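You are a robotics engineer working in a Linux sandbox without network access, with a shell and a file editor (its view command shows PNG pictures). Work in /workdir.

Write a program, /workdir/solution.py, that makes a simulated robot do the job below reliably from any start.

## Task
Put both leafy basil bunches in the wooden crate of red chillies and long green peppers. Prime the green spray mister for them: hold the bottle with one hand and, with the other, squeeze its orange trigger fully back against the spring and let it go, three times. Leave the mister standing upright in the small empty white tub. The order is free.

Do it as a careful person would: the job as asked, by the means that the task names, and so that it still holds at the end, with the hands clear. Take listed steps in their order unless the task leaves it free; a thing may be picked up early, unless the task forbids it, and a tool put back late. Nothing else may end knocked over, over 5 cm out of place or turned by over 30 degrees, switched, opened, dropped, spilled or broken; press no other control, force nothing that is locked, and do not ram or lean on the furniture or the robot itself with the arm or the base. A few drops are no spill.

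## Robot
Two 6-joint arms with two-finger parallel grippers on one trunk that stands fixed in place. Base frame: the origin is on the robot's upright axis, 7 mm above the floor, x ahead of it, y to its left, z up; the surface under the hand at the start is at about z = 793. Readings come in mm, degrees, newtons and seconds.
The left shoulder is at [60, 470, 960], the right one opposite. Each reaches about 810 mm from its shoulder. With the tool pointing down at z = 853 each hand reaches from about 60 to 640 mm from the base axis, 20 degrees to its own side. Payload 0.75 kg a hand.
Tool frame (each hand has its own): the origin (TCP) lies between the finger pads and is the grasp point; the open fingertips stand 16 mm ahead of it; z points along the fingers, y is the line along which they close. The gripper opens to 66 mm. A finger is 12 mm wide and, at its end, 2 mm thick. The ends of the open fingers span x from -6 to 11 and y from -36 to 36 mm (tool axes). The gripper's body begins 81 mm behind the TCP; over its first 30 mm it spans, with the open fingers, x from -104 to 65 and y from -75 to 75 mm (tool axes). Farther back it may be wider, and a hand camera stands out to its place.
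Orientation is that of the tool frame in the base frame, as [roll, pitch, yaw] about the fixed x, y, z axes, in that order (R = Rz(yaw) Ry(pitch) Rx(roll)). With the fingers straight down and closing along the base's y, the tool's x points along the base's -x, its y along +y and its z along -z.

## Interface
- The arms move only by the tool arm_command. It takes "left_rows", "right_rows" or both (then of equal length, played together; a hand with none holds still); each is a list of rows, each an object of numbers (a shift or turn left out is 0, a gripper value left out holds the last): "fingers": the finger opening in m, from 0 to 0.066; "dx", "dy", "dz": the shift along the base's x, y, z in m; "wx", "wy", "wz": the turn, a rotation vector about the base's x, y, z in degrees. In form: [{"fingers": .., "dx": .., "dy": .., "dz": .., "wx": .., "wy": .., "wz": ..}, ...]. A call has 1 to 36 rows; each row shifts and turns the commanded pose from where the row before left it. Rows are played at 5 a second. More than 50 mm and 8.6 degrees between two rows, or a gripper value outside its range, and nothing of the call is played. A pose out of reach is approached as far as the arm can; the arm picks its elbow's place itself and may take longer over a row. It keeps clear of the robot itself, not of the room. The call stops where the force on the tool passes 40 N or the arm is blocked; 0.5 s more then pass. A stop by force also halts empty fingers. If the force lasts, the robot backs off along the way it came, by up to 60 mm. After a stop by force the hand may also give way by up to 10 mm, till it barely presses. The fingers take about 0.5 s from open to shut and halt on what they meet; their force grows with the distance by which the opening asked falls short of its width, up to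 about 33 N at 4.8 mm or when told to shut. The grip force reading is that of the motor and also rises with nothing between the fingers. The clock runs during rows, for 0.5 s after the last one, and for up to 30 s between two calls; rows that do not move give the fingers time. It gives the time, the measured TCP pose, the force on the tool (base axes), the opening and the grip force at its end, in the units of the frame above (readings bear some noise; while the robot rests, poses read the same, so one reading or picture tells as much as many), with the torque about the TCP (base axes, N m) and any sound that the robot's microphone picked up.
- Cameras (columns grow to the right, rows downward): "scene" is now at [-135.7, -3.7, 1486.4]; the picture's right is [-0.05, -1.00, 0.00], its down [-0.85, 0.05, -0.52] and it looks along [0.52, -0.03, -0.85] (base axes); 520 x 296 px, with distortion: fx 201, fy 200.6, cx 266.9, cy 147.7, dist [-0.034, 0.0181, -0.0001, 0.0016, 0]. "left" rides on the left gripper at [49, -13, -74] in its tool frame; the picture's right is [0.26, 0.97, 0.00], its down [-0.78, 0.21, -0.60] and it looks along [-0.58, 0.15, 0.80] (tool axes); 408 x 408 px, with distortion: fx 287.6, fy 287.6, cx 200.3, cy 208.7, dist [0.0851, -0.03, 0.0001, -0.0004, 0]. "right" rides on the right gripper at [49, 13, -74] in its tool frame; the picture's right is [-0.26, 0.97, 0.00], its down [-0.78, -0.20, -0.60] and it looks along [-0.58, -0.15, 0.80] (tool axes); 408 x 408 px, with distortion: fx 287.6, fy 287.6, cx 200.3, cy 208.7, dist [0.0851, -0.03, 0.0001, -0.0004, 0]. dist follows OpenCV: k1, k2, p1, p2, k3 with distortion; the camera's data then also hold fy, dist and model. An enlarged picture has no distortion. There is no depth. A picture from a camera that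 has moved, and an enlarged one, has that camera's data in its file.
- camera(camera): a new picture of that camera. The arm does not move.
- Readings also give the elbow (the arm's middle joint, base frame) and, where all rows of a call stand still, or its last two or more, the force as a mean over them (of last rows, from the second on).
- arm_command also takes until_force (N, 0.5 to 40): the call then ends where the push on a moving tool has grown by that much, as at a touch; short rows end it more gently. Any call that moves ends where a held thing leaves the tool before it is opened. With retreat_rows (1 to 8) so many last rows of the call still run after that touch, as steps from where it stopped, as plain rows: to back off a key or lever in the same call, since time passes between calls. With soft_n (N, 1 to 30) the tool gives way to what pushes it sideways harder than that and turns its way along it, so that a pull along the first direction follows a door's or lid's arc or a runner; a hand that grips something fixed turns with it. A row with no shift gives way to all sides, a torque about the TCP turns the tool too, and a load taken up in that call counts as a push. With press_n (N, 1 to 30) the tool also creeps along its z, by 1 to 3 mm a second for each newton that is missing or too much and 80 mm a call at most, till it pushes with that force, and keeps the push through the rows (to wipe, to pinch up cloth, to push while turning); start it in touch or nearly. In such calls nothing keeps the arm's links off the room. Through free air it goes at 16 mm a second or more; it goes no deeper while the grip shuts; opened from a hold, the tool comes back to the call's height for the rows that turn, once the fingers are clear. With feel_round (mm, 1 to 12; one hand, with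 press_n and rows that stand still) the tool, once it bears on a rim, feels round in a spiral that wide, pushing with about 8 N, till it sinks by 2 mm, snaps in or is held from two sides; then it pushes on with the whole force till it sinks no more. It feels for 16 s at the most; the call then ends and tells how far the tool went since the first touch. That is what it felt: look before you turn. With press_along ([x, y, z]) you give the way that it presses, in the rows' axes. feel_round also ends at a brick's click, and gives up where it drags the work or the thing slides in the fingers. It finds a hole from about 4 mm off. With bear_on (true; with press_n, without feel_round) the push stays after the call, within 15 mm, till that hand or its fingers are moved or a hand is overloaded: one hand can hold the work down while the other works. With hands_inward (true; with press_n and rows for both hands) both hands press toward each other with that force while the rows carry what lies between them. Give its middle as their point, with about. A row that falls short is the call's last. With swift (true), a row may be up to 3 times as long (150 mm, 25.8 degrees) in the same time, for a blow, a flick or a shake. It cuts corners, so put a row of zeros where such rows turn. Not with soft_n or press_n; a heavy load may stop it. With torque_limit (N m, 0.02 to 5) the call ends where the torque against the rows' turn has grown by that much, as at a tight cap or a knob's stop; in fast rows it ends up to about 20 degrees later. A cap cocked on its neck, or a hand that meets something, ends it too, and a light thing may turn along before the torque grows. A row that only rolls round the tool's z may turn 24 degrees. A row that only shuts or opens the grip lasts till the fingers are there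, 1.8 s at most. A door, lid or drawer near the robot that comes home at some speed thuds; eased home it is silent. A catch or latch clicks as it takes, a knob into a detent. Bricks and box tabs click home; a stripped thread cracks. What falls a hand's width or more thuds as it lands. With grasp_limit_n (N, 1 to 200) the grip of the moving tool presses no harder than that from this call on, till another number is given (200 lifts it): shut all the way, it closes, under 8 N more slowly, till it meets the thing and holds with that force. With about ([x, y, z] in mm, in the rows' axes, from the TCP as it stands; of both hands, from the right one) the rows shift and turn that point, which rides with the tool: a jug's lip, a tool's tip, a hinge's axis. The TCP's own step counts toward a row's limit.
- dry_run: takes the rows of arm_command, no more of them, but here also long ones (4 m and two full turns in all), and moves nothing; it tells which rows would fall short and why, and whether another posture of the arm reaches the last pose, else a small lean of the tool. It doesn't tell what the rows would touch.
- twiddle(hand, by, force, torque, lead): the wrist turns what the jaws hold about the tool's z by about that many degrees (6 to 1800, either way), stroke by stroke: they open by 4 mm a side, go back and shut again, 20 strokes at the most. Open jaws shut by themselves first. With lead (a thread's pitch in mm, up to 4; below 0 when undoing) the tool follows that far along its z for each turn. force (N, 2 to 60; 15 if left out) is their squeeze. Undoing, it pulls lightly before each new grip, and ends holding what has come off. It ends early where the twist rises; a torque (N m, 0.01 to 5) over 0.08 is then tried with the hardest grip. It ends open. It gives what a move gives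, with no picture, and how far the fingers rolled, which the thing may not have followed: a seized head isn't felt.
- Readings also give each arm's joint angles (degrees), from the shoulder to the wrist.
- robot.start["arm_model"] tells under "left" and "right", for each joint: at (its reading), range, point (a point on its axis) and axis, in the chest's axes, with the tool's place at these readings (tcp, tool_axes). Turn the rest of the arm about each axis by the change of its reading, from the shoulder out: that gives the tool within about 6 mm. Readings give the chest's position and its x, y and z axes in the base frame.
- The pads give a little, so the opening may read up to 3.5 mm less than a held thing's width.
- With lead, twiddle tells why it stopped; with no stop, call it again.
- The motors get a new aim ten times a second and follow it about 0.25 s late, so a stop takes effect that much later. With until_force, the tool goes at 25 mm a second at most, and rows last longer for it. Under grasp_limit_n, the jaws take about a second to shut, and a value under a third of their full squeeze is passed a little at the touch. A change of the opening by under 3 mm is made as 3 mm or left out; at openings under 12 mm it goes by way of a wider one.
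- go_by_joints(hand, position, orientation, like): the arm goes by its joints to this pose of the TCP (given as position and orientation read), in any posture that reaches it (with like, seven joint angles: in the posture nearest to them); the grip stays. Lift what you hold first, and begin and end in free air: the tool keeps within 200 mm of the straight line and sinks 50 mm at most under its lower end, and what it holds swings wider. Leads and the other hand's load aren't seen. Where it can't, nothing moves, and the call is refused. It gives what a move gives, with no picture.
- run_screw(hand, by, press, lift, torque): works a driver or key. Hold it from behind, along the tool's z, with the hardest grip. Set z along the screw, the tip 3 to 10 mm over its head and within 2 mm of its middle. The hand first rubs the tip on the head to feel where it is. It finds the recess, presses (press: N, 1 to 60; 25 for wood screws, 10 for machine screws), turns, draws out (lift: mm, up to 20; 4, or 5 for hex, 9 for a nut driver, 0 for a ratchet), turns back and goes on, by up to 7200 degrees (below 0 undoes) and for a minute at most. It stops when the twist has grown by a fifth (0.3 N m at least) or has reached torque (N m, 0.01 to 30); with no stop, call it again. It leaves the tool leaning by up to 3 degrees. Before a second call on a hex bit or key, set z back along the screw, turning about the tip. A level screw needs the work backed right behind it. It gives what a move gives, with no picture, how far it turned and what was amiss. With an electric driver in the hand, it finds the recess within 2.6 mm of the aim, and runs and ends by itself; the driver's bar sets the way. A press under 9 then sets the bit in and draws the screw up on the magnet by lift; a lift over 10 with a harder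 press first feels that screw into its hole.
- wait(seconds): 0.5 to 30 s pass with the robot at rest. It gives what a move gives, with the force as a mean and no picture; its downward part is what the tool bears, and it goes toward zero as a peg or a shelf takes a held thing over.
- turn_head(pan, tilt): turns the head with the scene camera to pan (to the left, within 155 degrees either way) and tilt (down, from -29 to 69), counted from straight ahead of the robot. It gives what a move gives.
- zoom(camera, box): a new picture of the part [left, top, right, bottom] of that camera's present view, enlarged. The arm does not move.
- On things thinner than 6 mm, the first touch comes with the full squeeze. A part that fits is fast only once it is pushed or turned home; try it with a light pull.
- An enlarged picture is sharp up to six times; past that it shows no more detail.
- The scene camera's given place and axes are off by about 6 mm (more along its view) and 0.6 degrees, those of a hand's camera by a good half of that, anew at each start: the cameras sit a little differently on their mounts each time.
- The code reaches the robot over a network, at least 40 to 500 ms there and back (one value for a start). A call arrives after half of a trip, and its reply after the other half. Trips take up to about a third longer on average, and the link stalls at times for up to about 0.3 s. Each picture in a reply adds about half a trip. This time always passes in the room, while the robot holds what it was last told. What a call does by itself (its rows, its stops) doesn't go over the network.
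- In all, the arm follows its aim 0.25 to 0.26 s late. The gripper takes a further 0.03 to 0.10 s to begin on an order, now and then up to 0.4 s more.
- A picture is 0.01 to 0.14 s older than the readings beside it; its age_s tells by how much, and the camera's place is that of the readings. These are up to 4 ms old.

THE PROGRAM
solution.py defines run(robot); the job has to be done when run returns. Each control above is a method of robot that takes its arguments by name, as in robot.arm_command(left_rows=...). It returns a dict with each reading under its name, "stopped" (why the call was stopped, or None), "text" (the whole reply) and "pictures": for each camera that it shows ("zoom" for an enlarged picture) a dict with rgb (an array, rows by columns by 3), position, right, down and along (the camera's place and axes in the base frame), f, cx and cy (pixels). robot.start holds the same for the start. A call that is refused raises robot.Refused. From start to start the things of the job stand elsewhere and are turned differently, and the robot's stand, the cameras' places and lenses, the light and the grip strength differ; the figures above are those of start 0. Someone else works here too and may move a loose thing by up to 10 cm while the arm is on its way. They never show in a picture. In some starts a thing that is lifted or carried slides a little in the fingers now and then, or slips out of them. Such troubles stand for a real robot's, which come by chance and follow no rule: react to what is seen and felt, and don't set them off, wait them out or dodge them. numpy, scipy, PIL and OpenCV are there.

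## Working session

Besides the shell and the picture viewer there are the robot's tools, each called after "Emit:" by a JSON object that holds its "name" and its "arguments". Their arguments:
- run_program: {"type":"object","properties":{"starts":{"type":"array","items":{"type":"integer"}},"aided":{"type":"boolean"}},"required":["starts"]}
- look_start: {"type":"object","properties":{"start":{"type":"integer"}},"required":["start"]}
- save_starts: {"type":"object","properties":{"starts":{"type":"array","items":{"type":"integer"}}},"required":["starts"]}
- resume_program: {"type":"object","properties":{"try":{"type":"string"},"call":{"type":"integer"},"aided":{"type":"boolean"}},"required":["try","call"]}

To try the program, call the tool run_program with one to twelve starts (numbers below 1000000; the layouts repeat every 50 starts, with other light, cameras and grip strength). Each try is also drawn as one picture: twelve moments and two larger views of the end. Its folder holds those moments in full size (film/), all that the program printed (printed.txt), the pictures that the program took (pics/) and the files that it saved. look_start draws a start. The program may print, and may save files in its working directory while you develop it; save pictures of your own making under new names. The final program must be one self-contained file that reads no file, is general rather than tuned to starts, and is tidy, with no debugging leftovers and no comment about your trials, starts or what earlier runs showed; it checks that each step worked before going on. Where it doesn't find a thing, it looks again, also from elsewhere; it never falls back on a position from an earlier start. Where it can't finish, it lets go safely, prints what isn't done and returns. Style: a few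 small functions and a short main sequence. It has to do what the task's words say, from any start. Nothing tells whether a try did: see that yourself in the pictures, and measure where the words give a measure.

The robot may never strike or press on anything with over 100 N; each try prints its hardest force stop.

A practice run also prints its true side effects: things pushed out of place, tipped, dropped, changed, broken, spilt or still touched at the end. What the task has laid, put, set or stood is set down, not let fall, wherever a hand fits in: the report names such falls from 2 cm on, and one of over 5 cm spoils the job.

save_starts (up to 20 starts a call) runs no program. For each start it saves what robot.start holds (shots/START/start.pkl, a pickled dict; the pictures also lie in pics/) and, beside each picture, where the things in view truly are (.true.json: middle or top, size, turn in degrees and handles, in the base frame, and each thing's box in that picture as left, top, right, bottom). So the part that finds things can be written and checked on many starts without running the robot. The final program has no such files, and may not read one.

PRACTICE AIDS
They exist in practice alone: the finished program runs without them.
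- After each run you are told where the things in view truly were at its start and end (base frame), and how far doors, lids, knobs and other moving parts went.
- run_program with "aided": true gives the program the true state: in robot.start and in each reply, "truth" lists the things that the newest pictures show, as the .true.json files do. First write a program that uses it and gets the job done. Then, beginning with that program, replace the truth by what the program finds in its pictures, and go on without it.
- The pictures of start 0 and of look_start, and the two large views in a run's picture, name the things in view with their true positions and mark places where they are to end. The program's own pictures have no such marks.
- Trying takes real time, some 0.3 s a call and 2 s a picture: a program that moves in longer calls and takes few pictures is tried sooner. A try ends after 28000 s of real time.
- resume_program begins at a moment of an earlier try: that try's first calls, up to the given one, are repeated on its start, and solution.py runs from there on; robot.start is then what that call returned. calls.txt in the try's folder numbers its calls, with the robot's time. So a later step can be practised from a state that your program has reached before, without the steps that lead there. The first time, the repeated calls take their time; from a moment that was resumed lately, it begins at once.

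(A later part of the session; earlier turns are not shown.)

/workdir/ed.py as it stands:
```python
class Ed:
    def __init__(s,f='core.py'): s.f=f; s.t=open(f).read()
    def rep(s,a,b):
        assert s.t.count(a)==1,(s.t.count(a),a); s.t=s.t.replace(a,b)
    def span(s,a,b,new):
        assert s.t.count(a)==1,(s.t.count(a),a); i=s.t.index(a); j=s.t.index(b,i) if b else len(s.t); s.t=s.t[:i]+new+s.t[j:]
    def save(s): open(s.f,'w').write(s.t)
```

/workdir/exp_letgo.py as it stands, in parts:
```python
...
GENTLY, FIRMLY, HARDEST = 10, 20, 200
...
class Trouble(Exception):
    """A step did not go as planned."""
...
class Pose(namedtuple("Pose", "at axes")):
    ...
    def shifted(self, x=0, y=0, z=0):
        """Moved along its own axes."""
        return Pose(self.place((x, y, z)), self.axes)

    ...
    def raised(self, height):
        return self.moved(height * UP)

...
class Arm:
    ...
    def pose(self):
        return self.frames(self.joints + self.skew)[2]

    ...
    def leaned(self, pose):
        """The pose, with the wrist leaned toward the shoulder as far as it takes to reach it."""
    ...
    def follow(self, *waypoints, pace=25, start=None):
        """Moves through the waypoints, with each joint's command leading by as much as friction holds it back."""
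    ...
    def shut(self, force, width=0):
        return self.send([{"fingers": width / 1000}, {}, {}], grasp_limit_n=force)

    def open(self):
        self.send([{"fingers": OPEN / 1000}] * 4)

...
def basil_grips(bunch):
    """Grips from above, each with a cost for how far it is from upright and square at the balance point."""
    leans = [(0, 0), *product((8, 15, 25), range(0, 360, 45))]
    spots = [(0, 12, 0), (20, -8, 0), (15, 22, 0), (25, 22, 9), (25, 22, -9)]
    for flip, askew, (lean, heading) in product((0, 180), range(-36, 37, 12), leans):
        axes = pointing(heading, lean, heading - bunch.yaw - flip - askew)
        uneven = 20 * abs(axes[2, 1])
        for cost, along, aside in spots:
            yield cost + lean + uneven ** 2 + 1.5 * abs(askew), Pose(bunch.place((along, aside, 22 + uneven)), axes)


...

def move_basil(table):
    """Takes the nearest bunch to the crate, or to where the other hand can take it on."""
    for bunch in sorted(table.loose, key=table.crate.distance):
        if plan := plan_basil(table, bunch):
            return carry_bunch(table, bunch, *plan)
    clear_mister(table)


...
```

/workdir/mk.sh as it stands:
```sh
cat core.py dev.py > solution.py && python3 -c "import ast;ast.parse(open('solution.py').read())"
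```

Emit:
{"name": "resume_program", "arguments": {"try": "020_start3", "call": 88, "aided": true}}

```text
start 3: the program crashed; ended at 180 s after 0 calls; force stops 0; side effects: yellow tomato was pushed out of place; yellow tomato was pushed out of place; yellow tomato was pushed out of place; basil is still touched; picture: runs/029_start3/film.png
truly, at the start (base frame, mm): basil bunch middle [340.0, 2.0, 829.0], turned 5.0 degrees; chilli crate middle [372.0, 254.0, 834.0], turned -85.0 degrees; basil bunch middle [348.0, -87.0, 821.0], turned 5.0 degrees; water mister middle [374.0, -199.0, 905.0], turned 110.0 degrees; water mister trigger middle [384.0, -227.0, 973.0], turned to -0.0 degrees (shut 0.0, open 20.0); small serving tub top [507.0, -192.0, 796.0], turned 8.0 degrees; red chilli middle [334.0, 140.0, 805.0], turned 10.0 degrees; red chilli middle [282.0, 175.0, 804.0], turned 103.0 degrees; red chilli middle [298.0, 178.0, 806.0], turned 112.0 degrees; red chilli middle [357.0, 173.0, 805.0], turned -173.0 degrees; red chilli middle [384.0, 148.0, 821.0], turned -170.0 degrees; red chilli middle [366.0, 156.0, 808.0], turned -164.0 degrees; long green pepper middle [334.0, 270.0, 844.0], turned 89.0 degrees; red chilli middle [381.0, 186.0, 821.0], turned -165.0 degrees; red chilli middle [378.0, 122.0, 803.0], turned -13.0 degrees; long green pepper middle [370.0, 284.0, 863.0], turned 104.0 degrees
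truly, at the end (base frame, mm): basil bunch middle [439.0, 171.0, 864.0], turned 92.0 degrees; chilli crate middle [372.0, 254.0, 834.0], turned -85.0 degrees; basil bunch middle [336.0, 180.0, 865.0], turned 131.0 degrees; water mister middle [374.0, -199.0, 905.0], turned 110.0 degrees; water mister trigger middle [384.0, -227.0, 973.0], turned to -0.0 degrees (shut 0.0, open 20.0); small serving tub top [507.0, -192.0, 796.0], turned 8.0 degrees; red chilli middle [370.0, 141.0, 822.0], turned -155.0 degrees; red chilli middle [358.0, 173.0, 805.0], turned -173.0 degrees; red chilli middle [367.0, 155.0, 807.0], turned -165.0 degrees; red chilli middle [334.0, 139.0, 805.0], turned 10.0 degrees; red chilli middle [382.0, 185.0, 820.0], turned -164.0 degrees; red chilli middle [299.0, 178.0, 806.0], turned 112.0 degrees; red chilli middle [378.0, 121.0, 803.0], turned -13.0 degrees; red chilli middle [414.0, 181.0, 808.0], turned 173.0 degrees; red chilli middle [368.0, 206.0, 803.0], turned -171.0 degrees; red chilli middle [283.0, 174.0, 804.0], turned 103.0 degrees
truly, parts that move: water mister trigger turns from 0 (shut) to 20 (open) degrees: -0 at the start, -0 to -0 on the way, -0 at the end

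  File "<frozen runpy>", line 203, in _run_module_as_main
  File "<frozen runpy>", line 88, in _run_code
          ~~~~~~~~~~~~~~^^^^^^^^^^^^^^^
  File "<frozen runpy>", line 294, in run_path
  File "<frozen runpy>", line 98, in _run_module_code
  File "<frozen runpy>", line 88, in _run_code
  File "solution.py", line 978, in <module>
    ARM_MODEL={"left": {"at": [60.56, 18.29, 0.0, 62.34, 0.11, 100.27, 60.44], "range": [[-175.0, 175.0], [-104.0, 70.0], [0.0, 0.0], [2.0, 178.0], [-175.0, 175.0], [-105.0, 126.0], [-175.0, 175.0]], "point": [[60.0, 470.0, -48.1], [60.0, 470.0, 0.0], [60.0, 470.0, 0.0], [134.1, 338.8, 266.2], [231.1, 166.9, 298.7], [279.6, 81.0, 315.0], [278.6, 82.3, 210.3]], "axis": [[0.0, 0.0, -1.0], [0.8709, 0.4915, 0.0], [0.0, 0.0, 0.0], [0.8709, 0.4915, 0.0], [-0.485, 0.8592, -0.1628], [0.871, 0.4913, -0.0018], [0.0093, -0.0127, 0.9999]], "slides": [false, false, false, false, false, false, false], "tcp": [277.8, 83.5, 115.3], "tool_axes": [[-1.0, 0.0016, 0.0085], [0.0017, 0.9999, 0.0127], [-0.0085, 0.0127, -0.9999]]}, "right": {"at": [50.11, 7.12, 0.0, 78.01, 0.15, 95.66, 49.92], "range": [[-175.0, 175.0], [-104.0, 70.0], [0.0, 0.0], [2.0, 178.0], [-175.0, 175.0], [-105.0, 126.0], [-175.0, 175.0]], "point": [[60.0, -470.0, -48.0], [60.0, -470.0, 0.0], [60.0, -470.0, 0.0], [121.8, -396.1, 290.3], [249.6, -243.2, 307.3], [313.5, -166.8, 315.7], [312.3, -167.7, 211.0]], "axis": [[0.0, 0.0, 1.0], [-0.7672, 0.6414, 0.0], [0.0, 0.0, 0.0], [-0.7672, 0.6414, 0.0], [0.6391, 0.7645, 0.0848], [-0.7674, 0.6412, 0.0026], [-0.0109, -0.009, -0.9999]], "slides": [false, false, false, false, false, false, false], "tcp": [311.4, -168.6, 116.0], "tool_axes": [[-0.9999, -0.0027, 0.0102], [-0.0028, 1.0, -0.0089], [-0.0101, -0.009, -0.9999]]}}
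                                                                                                                                                                                                                                                                                                                                                                                                                                                                                                                                                                 ^^^^^
NameError: name 'false' is not defined. Did you mean: 'False'?
```

```bash
cd /workdir && sed -i 's/false/False/g' solution.py && cp solution.py exp_letgo.py && python3 -c "import runpy; runpy.run_path('solution.py')"
```

```text
(no output)
```

Emit:
{"name": "resume_program", "arguments": {"try": "025_start14", "call": 76, "aided": true}}

```text
start 14: the program crashed; ended at 198 s after 21 calls; force stops 0; side effects: basil is still touched; picture: runs/030_start14/film.png
truly, at the start (base frame, mm): basil bunch middle [375.0, 9.0, 846.0], turned -5.0 degrees; chilli crate middle [449.0, 253.0, 851.0], turned -95.0 degrees; basil bunch middle [367.0, -80.0, 838.0], turned -5.0 degrees; water mister middle [506.0, -288.0, 922.0], turned 160.0 degrees; small serving tub top [502.0, -154.0, 813.0], turned -95.0 degrees; red chilli middle [364.0, 190.0, 822.0], turned 102.0 degrees; red chilli middle [421.0, 175.0, 822.0], turned 177.0 degrees; red chilli middle [427.0, 157.0, 825.0], turned -174.0 degrees; red chilli middle [443.0, 146.0, 838.0], turned -180.0 degrees; red chilli middle [446.0, 184.0, 838.0], turned -175.0 degrees; long green pepper middle [414.0, 274.0, 861.0], turned 80.0 degrees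; small serving tub middle [502.0, -154.0, 837.0], turned -95.0 degrees; long green pepper middle [375.0, 321.0, 878.0], turned -114.0 degrees; red chilli middle [486.0, 127.0, 823.0], turned 168.0 degrees; long green pepper middle [355.0, 294.0, 836.0], turned 84.0 degrees; long green pepper middle [452.0, 283.0, 880.0], turned 94.0 degrees
truly, at the end (base frame, mm): basil bunch middle [509.0, 163.0, 886.0], turned 73.0 degrees; chilli crate middle [448.0, 252.0, 851.0], turned -95.0 degrees; basil bunch middle [415.0, 174.0, 880.0], turned 141.0 degrees; water mister middle [506.0, -288.0, 922.0], turned 160.0 degrees; small serving tub top [502.0, -154.0, 813.0], turned -95.0 degrees; red chilli middle [416.0, 179.0, 822.0], turned 174.0 degrees; red chilli middle [412.0, 160.0, 818.0], turned -173.0 degrees; red chilli middle [446.0, 187.0, 828.0], turned -178.0 degrees; red chilli middle [446.0, 144.0, 826.0], turned -171.0 degrees; red chilli middle [388.0, 146.0, 819.0], turned 14.0 degrees; red chilli middle [477.0, 175.0, 824.0], turned 165.0 degrees; red chilli middle [364.0, 184.0, 822.0], turned 104.0 degrees; red chilli middle [439.0, 207.0, 820.0], turned -179.0 degrees; red chilli middle [434.0, 112.0, 820.0], turned -20.0 degrees; red chilli middle [466.0, 213.0, 829.0], turned 172.0 degrees; red chilli middle [347.0, 188.0, 820.0], turned 94.0 degrees
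[410. 168. 892.] [ 1. 18. -4.] 108.0 44 65.9 None
[385. 172. 940.] [-0. 17. -4.] 107.0 50 65.9 None
[386. 172. 941.] [-0. 16. -4.] 107.0 50 64.1 None
[416. 164. 876.] [-0. 18.  0.] 111.0 40 63.4 None
[416. 163. 876.] [-1. 14.  4.] 108.0 35 65.9 None
[389. 173. 954.] [-2.  5.  4.] 127.0 38 65.9 None
[389. 172. 955.] [-2.  6.  5.] 127.0 38 63.4 None
[418. 167. 876.] [ 0.  9. -1.] 105.0 37 62.6 None
[418. 166. 876.] [ 0. 10. -0.] 106.0 37 65.9 None
[387. 172. 951.] [-2.  2.  5.] 133.0 38 65.9 None
[387. 171. 952.] [-3.  1.  6.] 133.0 39 63.0 None
[419. 169. 874.] [-2.  1.  7.] 139.0 41 62.6 None
[419. 169. 874.] [-2.  4.  7.] 138.0 40 65.9 None
[388. 169. 954.] [-4.  3.  7.] 136.0 42 65.9 None
[386. 168. 955.] [-3.  3.  7.] 136.0 42 63.0 None
[418. 166. 875.] [-3.  4.  7.] 137.0 41 62.6 None
[418. 166. 875.] [-2.  7.  5.] 136.0 44 65.9 None
[388. 170. 954.] [-3.  6.  6.] 140.0 47 65.9 None
[388. 170. 956.] [-3.  5.  6.] 140.0 48 64.1 None
[417. 167. 874.] [-2.  7.  6.] 141.0 47 64.1 None
Traceback (most recent call last):
  File "solution.py", line 977, in run
    let_go(Arm(R(), "left"))
    ~~~~~~^^^^^^^^^^^^^^^^^^
  File "solution.py", line 760, in let_go
    raise Trouble("the basil sticks in the hand")
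<run_path>.Trouble: the basil sticks in the hand
```

Emit:
{"name": "resume_program", "arguments": {"try": "020_start3", "call": 88, "aided": true}}

```text
start 3: the program ran to its end; ended at 199 s after 8 calls; force stops 0; side effects: yellow tomato was pushed out of place; yellow tomato was pushed out of place; yellow tomato was pushed out of place; picture: runs/031_start3/film.png
truly, at the start (base frame, mm): basil bunch middle [340.0, 2.0, 829.0], turned 5.0 degrees; chilli crate middle [372.0, 254.0, 834.0], turned -85.0 degrees; basil bunch middle [348.0, -87.0, 821.0], turned 5.0 degrees; water mister middle [374.0, -199.0, 905.0], turned 110.0 degrees; water mister trigger middle [384.0, -227.0, 973.0], turned to -0.0 degrees (shut 0.0, open 20.0); small serving tub top [507.0, -192.0, 796.0], turned 8.0 degrees; red chilli middle [334.0, 140.0, 805.0], turned 10.0 degrees; red chilli middle [282.0, 175.0, 804.0], turned 103.0 degrees; red chilli middle [298.0, 178.0, 806.0], turned 112.0 degrees; red chilli middle [357.0, 173.0, 805.0], turned -173.0 degrees; red chilli middle [384.0, 148.0, 821.0], turned -170.0 degrees; red chilli middle [366.0, 156.0, 808.0], turned -164.0 degrees; long green pepper middle [334.0, 270.0, 844.0], turned 89.0 degrees; red chilli middle [381.0, 186.0, 821.0], turned -165.0 degrees; red chilli middle [378.0, 122.0, 803.0], turned -13.0 degrees; long green pepper middle [370.0, 284.0, 863.0], turned 104.0 degrees
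truly, at the end (base frame, mm): basil bunch middle [437.0, 170.0, 864.0], turned 94.0 degrees; chilli crate middle [370.0, 253.0, 834.0], turned -86.0 degrees; basil bunch middle [329.0, 176.0, 859.0], turned 128.0 degrees; water mister middle [374.0, -199.0, 905.0], turned 110.0 degrees; water mister trigger middle [384.0, -227.0, 973.0], turned to -0.0 degrees (shut 0.0, open 20.0); small serving tub top [507.0, -192.0, 796.0], turned 8.0 degrees; red chilli middle [367.0, 140.0, 822.0], turned -156.0 degrees; red chilli middle [381.0, 186.0, 818.0], turned -168.0 degrees; red chilli middle [358.0, 172.0, 805.0], turned -174.0 degrees; red chilli middle [365.0, 155.0, 807.0], turned -166.0 degrees; red chilli middle [332.0, 138.0, 805.0], turned 10.0 degrees; long green pepper middle [336.0, 268.0, 845.0], turned 90.0 degrees; long green pepper middle [368.0, 279.0, 861.0], turned 103.0 degrees; red chilli middle [297.0, 177.0, 806.0], turned 112.0 degrees; red chilli middle [392.0, 216.0, 818.0], turned -176.0 degrees; red chilli middle [375.0, 119.0, 803.0], turned -14.0 degrees
truly, parts that move: water mister trigger turns from 0 (shut) to 20 (open) degrees: -0 at the start, -0 to -0 on the way, -0 at the end
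[344. 155. 877.] [ -8.  25. -12.] 131.0 46 66.0 None
[340. 159. 931.] [ -9.  24. -11.] 131.0 45 66.0 None
[340. 158. 935.] [ -8.  24. -12.] 130.0 45 64.9 None
[346. 154. 857.] [-6. 30.  3.] 126.0 51 62.3 None
[345. 154. 857.] [-4. 22.  5.] 124.0 40 66.0 None
[341. 157. 942.] [-12.  19. -83.] 128.0 25 65.8 None
[342. 156. 946.] [-13.  20. -87.] 128.0 25 32.8 None
```

```bash
cd /workdir && cp exp_letgo.py solution.py && cat >> solution.py <<'E'
def let_go(arm):
    laid = arm.pose
    for nudge in (1, -1, 1, -1):
        arm.open()
        arm.follow(arm.leaned(arm.pose.raised(laid.at[2] + 68 - arm.pose.at[2])), pace=8)
        arm.shut(4, 32)
        if arm.width < 40:
            return
        low = laid.shifted(z=26)
        arm.follow(low, pace=8)
        arm.follow(low.shifted(y=16 * nudge), low.shifted(y=-16 * nudge), low.shifted(x=12), low.shifted(x=-12), low, pace=8)
E
```

```text
(no output)
```

Emit:
{"name": "resume_program", "arguments": {"try": "025_start14", "call": 76, "aided": true}}

```text
start 14: the program crashed; ended at 155 s after 5 calls; force stops 0; side effects: basil is still touched; picture: runs/032_start14/film.png
truly, at the start (base frame, mm): basil bunch middle [375.0, 9.0, 846.0], turned -5.0 degrees; chilli crate middle [449.0, 253.0, 851.0], turned -95.0 degrees; basil bunch middle [367.0, -80.0, 838.0], turned -5.0 degrees; water mister middle [506.0, -288.0, 922.0], turned 160.0 degrees; small serving tub top [502.0, -154.0, 813.0], turned -95.0 degrees; red chilli middle [364.0, 190.0, 822.0], turned 102.0 degrees; red chilli middle [421.0, 175.0, 822.0], turned 177.0 degrees; red chilli middle [427.0, 157.0, 825.0], turned -174.0 degrees; red chilli middle [443.0, 146.0, 838.0], turned -180.0 degrees; red chilli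 middle [446.0, 184.0, 838.0], turned -175.0 degrees; long green pepper middle [414.0, 274.0, 861.0], turned 80.0 degrees; small serving tub middle [502.0, -154.0, 837.0], turned -95.0 degrees; long green pepper middle [375.0, 321.0, 878.0], turned -114.0 degrees; red chilli middle [486.0, 127.0, 823.0], turned 168.0 degrees; long green pepper middle [355.0, 294.0, 836.0], turned 84.0 degrees; long green pepper middle [452.0, 283.0, 880.0], turned 94.0 degrees
truly, at the end (base frame, mm): basil bunch middle [503.0, 164.0, 888.0], turned 82.0 degrees; chilli crate middle [449.0, 253.0, 851.0], turned -95.0 degrees; basil bunch middle [414.0, 180.0, 884.0], turned 118.0 degrees; water mister middle [506.0, -288.0, 922.0], turned 160.0 degrees; small serving tub top [502.0, -154.0, 813.0], turned -95.0 degrees; red chilli middle [421.0, 175.0, 821.0], turned 178.0 degrees; red chilli middle [427.0, 157.0, 824.0], turned -174.0 degrees; red chilli middle [440.0, 147.0, 837.0], turned -177.0 degrees; red chilli middle [445.0, 184.0, 838.0], turned -176.0 degrees; red chilli middle [392.0, 146.0, 822.0], turned 0.0 degrees; red chilli middle [478.0, 173.0, 825.0], turned 164.0 degrees; red chilli middle [432.0, 120.0, 820.0], turned -23.0 degrees; red chilli middle [437.0, 206.0, 820.0], turned 179.0 degrees; red chilli middle [464.0, 211.0, 834.0], turned 175.0 degrees; red chilli middle [363.0, 190.0, 822.0], turned 102.0 degrees; red chilli middle [419.0, 105.0, 824.0], turned -19.0 degrees
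[410. 168. 892.] [ 1. 18. -4.] 108.0 44 65.9 None
[406. 171. 944.] [-0. 17. -4.] 107.0 48 65.9 None
[406. 171. 946.] [ 0. 17. -4.] 108.0 48 65.5 None
[420. 166. 869.] [-6. 14. 15.] 118.0 15 61.6 stopped in row 11 (left hand): the held thing left the tool; the commanded pose is now the measured one
Traceback (most recent call last):
  File "solution.py", line 977, in run
    let_go(Arm(R(), "left"))
    ~~~~~~^^^^^^^^^^^^^^^^^^
  File "solution.py", line 988, in let_go
    arm.follow(low, pace=8)
    ~~~~~~~~~~^^^^^^^^^^^^^
  File "solution.py", line 482, in follow
    self.send(rows[first:first + 36])
    ~~~~~~~~~^^^^^^^^^^^^^^^^^^^^^^^^
  File "solution.py", line 407, in send
    raise (Slip if "left the tool" in reason else Stop)(reason)
<run_path>.Slip: stopped in row 11 (left hand): the held thing left the tool; the commanded pose is now the measured one
```

```bash
cd /workdir && cp exp_letgo.py solution.py && cat >> solution.py <<'E'
def let_go(arm):
    laid = arm.pose
    for aside in (0, 8, -8, 14, -14):
        arm.open()
        arm.follow(arm.leaned(laid.shifted(z=-68)), pace=8)
        arm.shut(3, 32)
        if arm.width < 40:
            return
        with suppress(Slip):
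            arm.follow(laid.shifted(z=28), laid.shifted(y=aside, z=28), pace=8)
E
```

```text
(no output)
```

Emit:
{"name": "resume_program", "arguments": {"try": "025_start14", "call": 76, "aided": true}}

```text
start 14: the program ran to its end; ended at 197 s after 21 calls; force stops 0; side effects: basil is still touched; picture: runs/033_start14/film.png
truly, at the start (base frame, mm): basil bunch middle [375.0, 9.0, 846.0], turned -5.0 degrees; chilli crate middle [449.0, 253.0, 851.0], turned -95.0 degrees; basil bunch middle [367.0, -80.0, 838.0], turned -5.0 degrees; water mister middle [506.0, -288.0, 922.0], turned 160.0 degrees; small serving tub top [502.0, -154.0, 813.0], turned -95.0 degrees; red chilli middle [364.0, 190.0, 822.0], turned 102.0 degrees; red chilli middle [421.0, 175.0, 822.0], turned 177.0 degrees; red chilli middle [427.0, 157.0, 825.0], turned -174.0 degrees; red chilli middle [443.0, 146.0, 838.0], turned -180.0 degrees; red chilli middle [446.0, 184.0, 838.0], turned -175.0 degrees; long green pepper middle [414.0, 274.0, 861.0], turned 80.0 degrees; small serving tub middle [502.0, -154.0, 837.0], turned -95.0 degrees; long green pepper middle [375.0, 321.0, 878.0], turned -114.0 degrees; red chilli middle [486.0, 127.0, 823.0], turned 168.0 degrees; long green pepper middle [355.0, 294.0, 836.0], turned 84.0 degrees; long green pepper middle [452.0, 283.0, 880.0], turned 94.0 degrees
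truly, at the end (base frame, mm): basil bunch middle [503.0, 163.0, 889.0], turned 81.0 degrees; chilli crate middle [447.0, 251.0, 851.0], turned -95.0 degrees; basil bunch middle [429.0, 184.0, 877.0], turned 116.0 degrees; water mister middle [506.0, -288.0, 922.0], turned 160.0 degrees; small serving tub top [502.0, -154.0, 813.0], turned -95.0 degrees; red chilli middle [445.0, 186.0, 829.0], turned -177.0 degrees; red chilli middle [434.0, 159.0, 822.0], turned 180.0 degrees; red chilli middle [420.0, 177.0, 821.0], turned 177.0 degrees; red chilli middle [476.0, 175.0, 824.0], turned 164.0 degrees; red chilli middle [447.0, 138.0, 827.0], turned 178.0 degrees; red chilli middle [436.0, 205.0, 820.0], turned -180.0 degrees; red chilli middle [463.0, 211.0, 834.0], turned 174.0 degrees; red chilli middle [389.0, 149.0, 818.0], turned 2.0 degrees; red chilli middle [433.0, 111.0, 820.0], turned -19.0 degrees; red chilli middle [494.0, 194.0, 843.0], turned -156.0 degrees; red chilli middle [498.0, 144.0, 823.0], turned 162.0 degrees
[410. 168. 892.] [ 1. 18. -4.] 108.0 44 65.9 None
[386. 173. 941.] [-0. 17. -4.] 107.0 50 65.9 None
[385. 172. 942.] [ 0. 17. -5.] 107.0 51 65.5 None
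[420. 165. 866.] [-3. 15. 13.] 109.0 33 61.2 stopped in row 13 (left hand): the held thing left the tool; the commanded pose is now the measured one
[420. 165. 866.] [-4. 14. 12.] 110.0 32 65.9 None
[390. 169. 953.] [-3.  8.  8.] 130.0 36 65.9 None
[389. 168. 955.] [-3.  8.  7.] 129.0 36 64.1 None
[415. 170. 869.] [-3. 11.  8.] 127.0 34 63.7 None
[413. 170. 867.] [-4. 11. 10.] 128.0 32 65.9 None
[388. 169. 951.] [-2. 11.  4.] 121.0 35 65.9 None
[388. 168. 952.] [-2. 10.  4.] 121.0 35 64.8 None
[425. 168. 867.] [ 0. 16.  7.] 105.0 27 64.1 None
[425. 168. 867.] [ 0. 16.  6.] 105.0 27 65.9 None
[391. 170. 956.] [-1. 14.  4.] 113.0 36 65.9 None
[390. 169. 958.] [-1. 15.  5.] 113.0 36 63.7 None
[409. 166. 867.] [ 1. 16.  3.] 109.0 32 64.1 None
[409. 167. 866.] [ 0. 16.  5.] 109.0 32 65.9 None
[387. 169. 949.] [-1. 14.  7.] 113.0 39 65.9 None
[387. 168. 950.] [-1. 15.  7.] 113.0 39 63.7 None
[431. 169. 867.] [-2. 15. 10.] 116.0 41 64.1 None
```

Emit:
{"name": "resume_program", "arguments": {"try": "020_start3", "call": 88, "aided": true}}

```text
start 3: the program crashed; ended at 208 s after 12 calls; force stops 0; side effects: yellow tomato was pushed out of place; yellow tomato was pushed out of place; yellow tomato was pushed out of place; basil was dropped, not set down; basil bunch was let fall 6 cm into its place; picture: runs/034_start3/film.png
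truly, at the start (base frame, mm): basil bunch middle [340.0, 2.0, 829.0], turned 5.0 degrees; chilli crate middle [372.0, 254.0, 834.0], turned -85.0 degrees; basil bunch middle [348.0, -87.0, 821.0], turned 5.0 degrees; water mister middle [374.0, -199.0, 905.0], turned 110.0 degrees; water mister trigger middle [384.0, -227.0, 973.0], turned to -0.0 degrees (shut 0.0, open 20.0); small serving tub top [507.0, -192.0, 796.0], turned 8.0 degrees; red chilli middle [334.0, 140.0, 805.0], turned 10.0 degrees; red chilli middle [282.0, 175.0, 804.0], turned 103.0 degrees; red chilli middle [298.0, 178.0, 806.0], turned 112.0 degrees; red chilli middle [357.0, 173.0, 805.0], turned -173.0 degrees; red chilli middle [384.0, 148.0, 821.0], turned -170.0 degrees; red chilli middle [366.0, 156.0, 808.0], turned -164.0 degrees; long green pepper middle [334.0, 270.0, 844.0], turned 89.0 degrees; red chilli middle [381.0, 186.0, 821.0], turned -165.0 degrees; red chilli middle [378.0, 122.0, 803.0], turned -13.0 degrees; long green pepper middle [370.0, 284.0, 863.0], turned 104.0 degrees
truly, at the end (base frame, mm): basil bunch middle [441.0, 171.0, 863.0], turned 92.0 degrees; chilli crate middle [372.0, 254.0, 834.0], turned -85.0 degrees; basil bunch middle [343.0, 178.0, 844.0], turned 123.0 degrees; water mister middle [374.0, -199.0, 905.0], turned 110.0 degrees; water mister trigger middle [384.0, -227.0, 973.0], turned to -0.0 degrees (shut 0.0, open 20.0); small serving tub top [507.0, -192.0, 796.0], turned 8.0 degrees; red chilli middle [371.0, 140.0, 822.0], turned -154.0 degrees; red chilli middle [358.0, 173.0, 805.0], turned -173.0 degrees; red chilli middle [382.0, 188.0, 811.0], turned -165.0 degrees; red chilli middle [335.0, 139.0, 805.0], turned 11.0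 degrees; red chilli middle [366.0, 157.0, 806.0], turned -165.0 degrees; long green pepper middle [343.0, 271.0, 846.0], turned 95.0 degrees; red chilli middle [298.0, 177.0, 805.0], turned 113.0 degrees; long green pepper middle [376.0, 280.0, 862.0], turned 105.0 degrees; red chilli middle [378.0, 120.0, 803.0], turned -14.0 degrees; red chilli middle [395.0, 218.0, 817.0], turned -177.0 degrees
truly, parts that move: water mister trigger turns from 0 (shut) to 20 (open) degrees: -0 at the start, -0 to -0 on the way, -0 at the end
[344. 155. 877.] [ -8.  25. -12.] 131.0 46 66.0 None
[340. 159. 931.] [ -9.  24. -11.] 131.0 45 66.0 None
[339. 158. 933.] [ -5.  20. -25.] 139.0 75 65.3 None
[346. 155. 848.] [-4. 25. 14.] 126.0 53 62.0 None
[346. 155. 847.] [-3. 24. 14.] 126.0 54 66.0 None
[340. 155. 945.] [ -2.  24. -28.] 122.0 72 66.0 None
[340. 154. 946.] [ -1.  23. -30.] 123.0 75 64.2 None
[346. 154. 850.] [-2. 33.  1.] 117.0 46 60.5 stopped in row 16 (left hand): the held thing left the tool; the commanded pose is now the measured one
[346. 153. 850.] [-4. 33.  1.] 117.0 42 65.6 None
[343. 154. 941.] [ -2.  28. -22.] 117.0 63 65.8 None
[342. 154. 944.] [   1.   24. -100.] 123.0 90 46.2 stopped in row 1 (left hand): the held thing left the tool; the commanded pose is now the measured one
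Traceback (most recent call last):
  File "solution.py", line 977, in run
    let_go(Arm(R(), "left"))
    ~~~~~~^^^^^^^^^^^^^^^^^^
  File "solution.py", line 984, in let_go
    arm.shut(3, 32)
    ~~~~~~~~^^^^^^^
  File "solution.py", line 532, in shut
    return self.send([{"fingers": width / 1000}, {}, {}], grasp_limit_n=force)
           ~~~~~~~~~^^^^^^^^^^^^^^^^^^^^^^^^^^^^^^^^^^^^^^^^^^^^^^^^^^^^^^^^^^
  File "solution.py", line 407, in send
    raise (Slip if "left the tool" in reason else Stop)(reason)
<run_path>.Slip: stopped in row 1 (left hand): the held thing left the tool; the commanded pose is now the measured one
```

```bash
cd /workdir && cp exp_letgo.py solution.py && cat >> solution.py <<'E'
def let_go(arm):
    laid = arm.pose
    s = np.sign(laid.axes[1, 0])
    for _ in range(3):
        arm.open()
        arm.follow(laid.shifted(z=22), laid.shifted(x=28 * s, z=12), laid.shifted(x=34 * s, z=-10), arm.leaned(laid.shifted(x=34 * s, z=-68)), pace=8)
        with suppress(Slip):
            arm.shut(10, 32)
        if arm.width < 40:
            return
        with suppress(Slip):
            arm.follow(laid.shifted(x=-8 * s), pace=8)
E
```

```text
(no output)
```

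Emit:
{"name": "resume_program", "arguments": {"try": "025_start14", "call": 76, "aided": true}}

```text
start 14: the program ran to its end; ended at 156 s after 4 calls; force stops 0; side effects: none; picture: runs/035_start14/film.png
truly, at the start (base frame, mm): basil bunch middle [375.0, 9.0, 846.0], turned -5.0 degrees; chilli crate middle [449.0, 253.0, 851.0], turned -95.0 degrees; basil bunch middle [367.0, -80.0, 838.0], turned -5.0 degrees; water mister middle [506.0, -288.0, 922.0], turned 160.0 degrees; small serving tub top [502.0, -154.0, 813.0], turned -95.0 degrees; red chilli middle [364.0, 190.0, 822.0], turned 102.0 degrees; red chilli middle [421.0, 175.0, 822.0], turned 177.0 degrees; red chilli middle [427.0, 157.0, 825.0], turned -174.0 degrees; red chilli middle [443.0, 146.0, 838.0], turned -180.0 degrees; red chilli middle [446.0, 184.0, 838.0], turned -175.0 degrees; long green pepper middle [414.0, 274.0, 861.0], turned 80.0 degrees; small serving tub middle [502.0, -154.0, 837.0], turned -95.0 degrees; long green pepper middle [375.0, 321.0, 878.0], turned -114.0 degrees; red chilli middle [486.0, 127.0, 823.0], turned 168.0 degrees; long green pepper middle [355.0, 294.0, 836.0], turned 84.0 degrees; long green pepper middle [452.0, 283.0, 880.0], turned 94.0 degrees
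truly, at the end (base frame, mm): basil bunch middle [502.0, 163.0, 888.0], turned 84.0 degrees; chilli crate middle [449.0, 253.0, 851.0], turned -95.0 degrees; basil bunch middle [408.0, 182.0, 880.0], turned 112.0 degrees; water mister middle [506.0, -288.0, 922.0], turned 160.0 degrees; small serving tub top [502.0, -154.0, 813.0], turned -95.0 degrees; long green pepper middle [416.0, 273.0, 861.0], turned 78.0 degrees; long green pepper middle [451.0, 279.0, 878.0], turned 93.0 degrees; long green pepper middle [424.0, 310.0, 885.0], turned 89.0 degrees; long green pepper middle [440.0, 281.0, 864.0], turned 80.0 degrees; red chilli middle [444.0, 187.0, 833.0], turned -179.0 degrees; red chilli middle [422.0, 175.0, 822.0], turned 176.0 degrees; red chilli middle [363.0, 190.0, 822.0], turned 103.0 degrees; red chilli middle [464.0, 211.0, 834.0], turned 175.0 degrees; red chilli middle [347.0, 189.0, 820.0], turned 93.0 degrees; long green pepper middle [400.0, 316.0, 867.0], turned -105.0 degrees; long green pepper middle [375.0, 288.0, 833.0], turned 81.0 degrees
[410. 168. 892.] [ 1. 18. -4.] 108.0 44 65.9 None
[385. 207. 942.] [ 23. -25. -62.] 112.0 72 65.9 None
[385. 206. 944.] [ 23. -24. -64.] 112.0 72 33.5 None
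```

Emit:
{"name": "resume_program", "arguments": {"try": "020_start3", "call": 88, "aided": true}}

```text
start 3: the program ran to its end; ended at 190 s after 4 calls; force stops 0; side effects: yellow tomato was pushed out of place; yellow tomato was pushed out of place; yellow tomato was pushed out of place; picture: runs/036_start3/film.png
truly, at the start (base frame, mm): basil bunch middle [340.0, 2.0, 829.0], turned 5.0 degrees; chilli crate middle [372.0, 254.0, 834.0], turned -85.0 degrees; basil bunch middle [348.0, -87.0, 821.0], turned 5.0 degrees; water mister middle [374.0, -199.0, 905.0], turned 110.0 degrees; water mister trigger middle [384.0, -227.0, 973.0], turned to -0.0 degrees (shut 0.0, open 20.0); small serving tub top [507.0, -192.0, 796.0], turned 8.0 degrees; red chilli middle [334.0, 140.0, 805.0], turned 10.0 degrees; red chilli middle [282.0, 175.0, 804.0], turned 103.0 degrees; red chilli middle [298.0, 178.0, 806.0], turned 112.0 degrees; red chilli middle [357.0, 173.0, 805.0], turned -173.0 degrees; red chilli middle [384.0, 148.0, 821.0], turned -170.0 degrees; red chilli middle [366.0, 156.0, 808.0], turned -164.0 degrees; long green pepper middle [334.0, 270.0, 844.0], turned 89.0 degrees; red chilli middle [381.0, 186.0, 821.0], turned -165.0 degrees; red chilli middle [378.0, 122.0, 803.0], turned -13.0 degrees; long green pepper middle [370.0, 284.0, 863.0], turned 104.0 degrees
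truly, at the end (base frame, mm): basil bunch middle [437.0, 171.0, 864.0], turned 96.0 degrees; chilli crate middle [372.0, 254.0, 834.0], turned -85.0 degrees; basil bunch middle [307.0, 180.0, 852.0], turned 122.0 degrees; water mister middle [374.0, -199.0, 905.0], turned 110.0 degrees; water mister trigger middle [384.0, -227.0, 973.0], turned to -0.0 degrees (shut 0.0, open 20.0); small serving tub top [507.0, -192.0, 796.0], turned 8.0 degrees; long green pepper middle [337.0, 268.0, 845.0], turned 90.0 degrees; long green pepper middle [370.0, 280.0, 861.0], turned 103.0 degrees; red chilli middle [383.0, 186.0, 820.0], turned -165.0 degrees; long green pepper middle [359.0, 280.0, 846.0], turned 90.0 degrees; long green pepper middle [341.0, 306.0, 868.0], turned 101.0 degrees; red chilli middle [394.0, 216.0, 818.0], turned -175.0 degrees; red chilli middle [360.0, 173.0, 805.0], turned -174.0 degrees; red chilli middle [370.0, 141.0, 822.0], turned -155.0 degrees; red chilli middle [299.0, 178.0, 806.0], turned 112.0 degrees; red chilli middle [367.0, 156.0, 807.0], turned -166.0 degrees
truly, parts that move: water mister trigger turns from 0 (shut) to 20 (open) degrees: -0 at the start, -0 to -0 on the way, -0 at the end
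[344. 155. 877.] [ -8.  25. -12.] 131.0 46 66.0 None
[335. 193. 933.] [-28. -13. -81.] 122.0 22 66.0 None
[335. 193. 936.] [-28. -13. -84.] 122.0 22 33.0 None
```

```bash
cd /workdir
python3 - <<'E'
from ed import Ed
e=Ed()
e.span('def let_go','def move_basil','''def let_go(arm, stems):
    """Leaves a laid bunch over its thin end, as the leaves can jam in the open hand, and feels if they did."""
    laid, away = arm.pose, np.copysign(28, stems[0])
    for dip in (0, 15, 22, 22):
        arm.open()
        arm.follow(laid.shifted(z=dip), laid.shifted(away, 0, dip - 12), arm.leaned(laid.shifted(away, 0, -68)), pace=8)
        with suppress(Slip):
            arm.shut(GENTLY, 32)
            if arm.width < 40:
                return
            arm.follow(laid, pace=8)
    raise Trouble("the basil sticks in the hand")


''')
e.rep("    let_go(arm)\n","    let_go(arm, stems)\n")
e.rep("spots = [(0, 12, 0), (20, -8, 0), (15, 22, 0), (25, 22, 9), (25, 22, -9)]","spots = [(0, 16, 0), (25, -4, 0), (15, 24, 0), (25, 22, 9), (25, 22, -9)]")
e.save()
E
sh mk.sh
```

```text
(no output)
```

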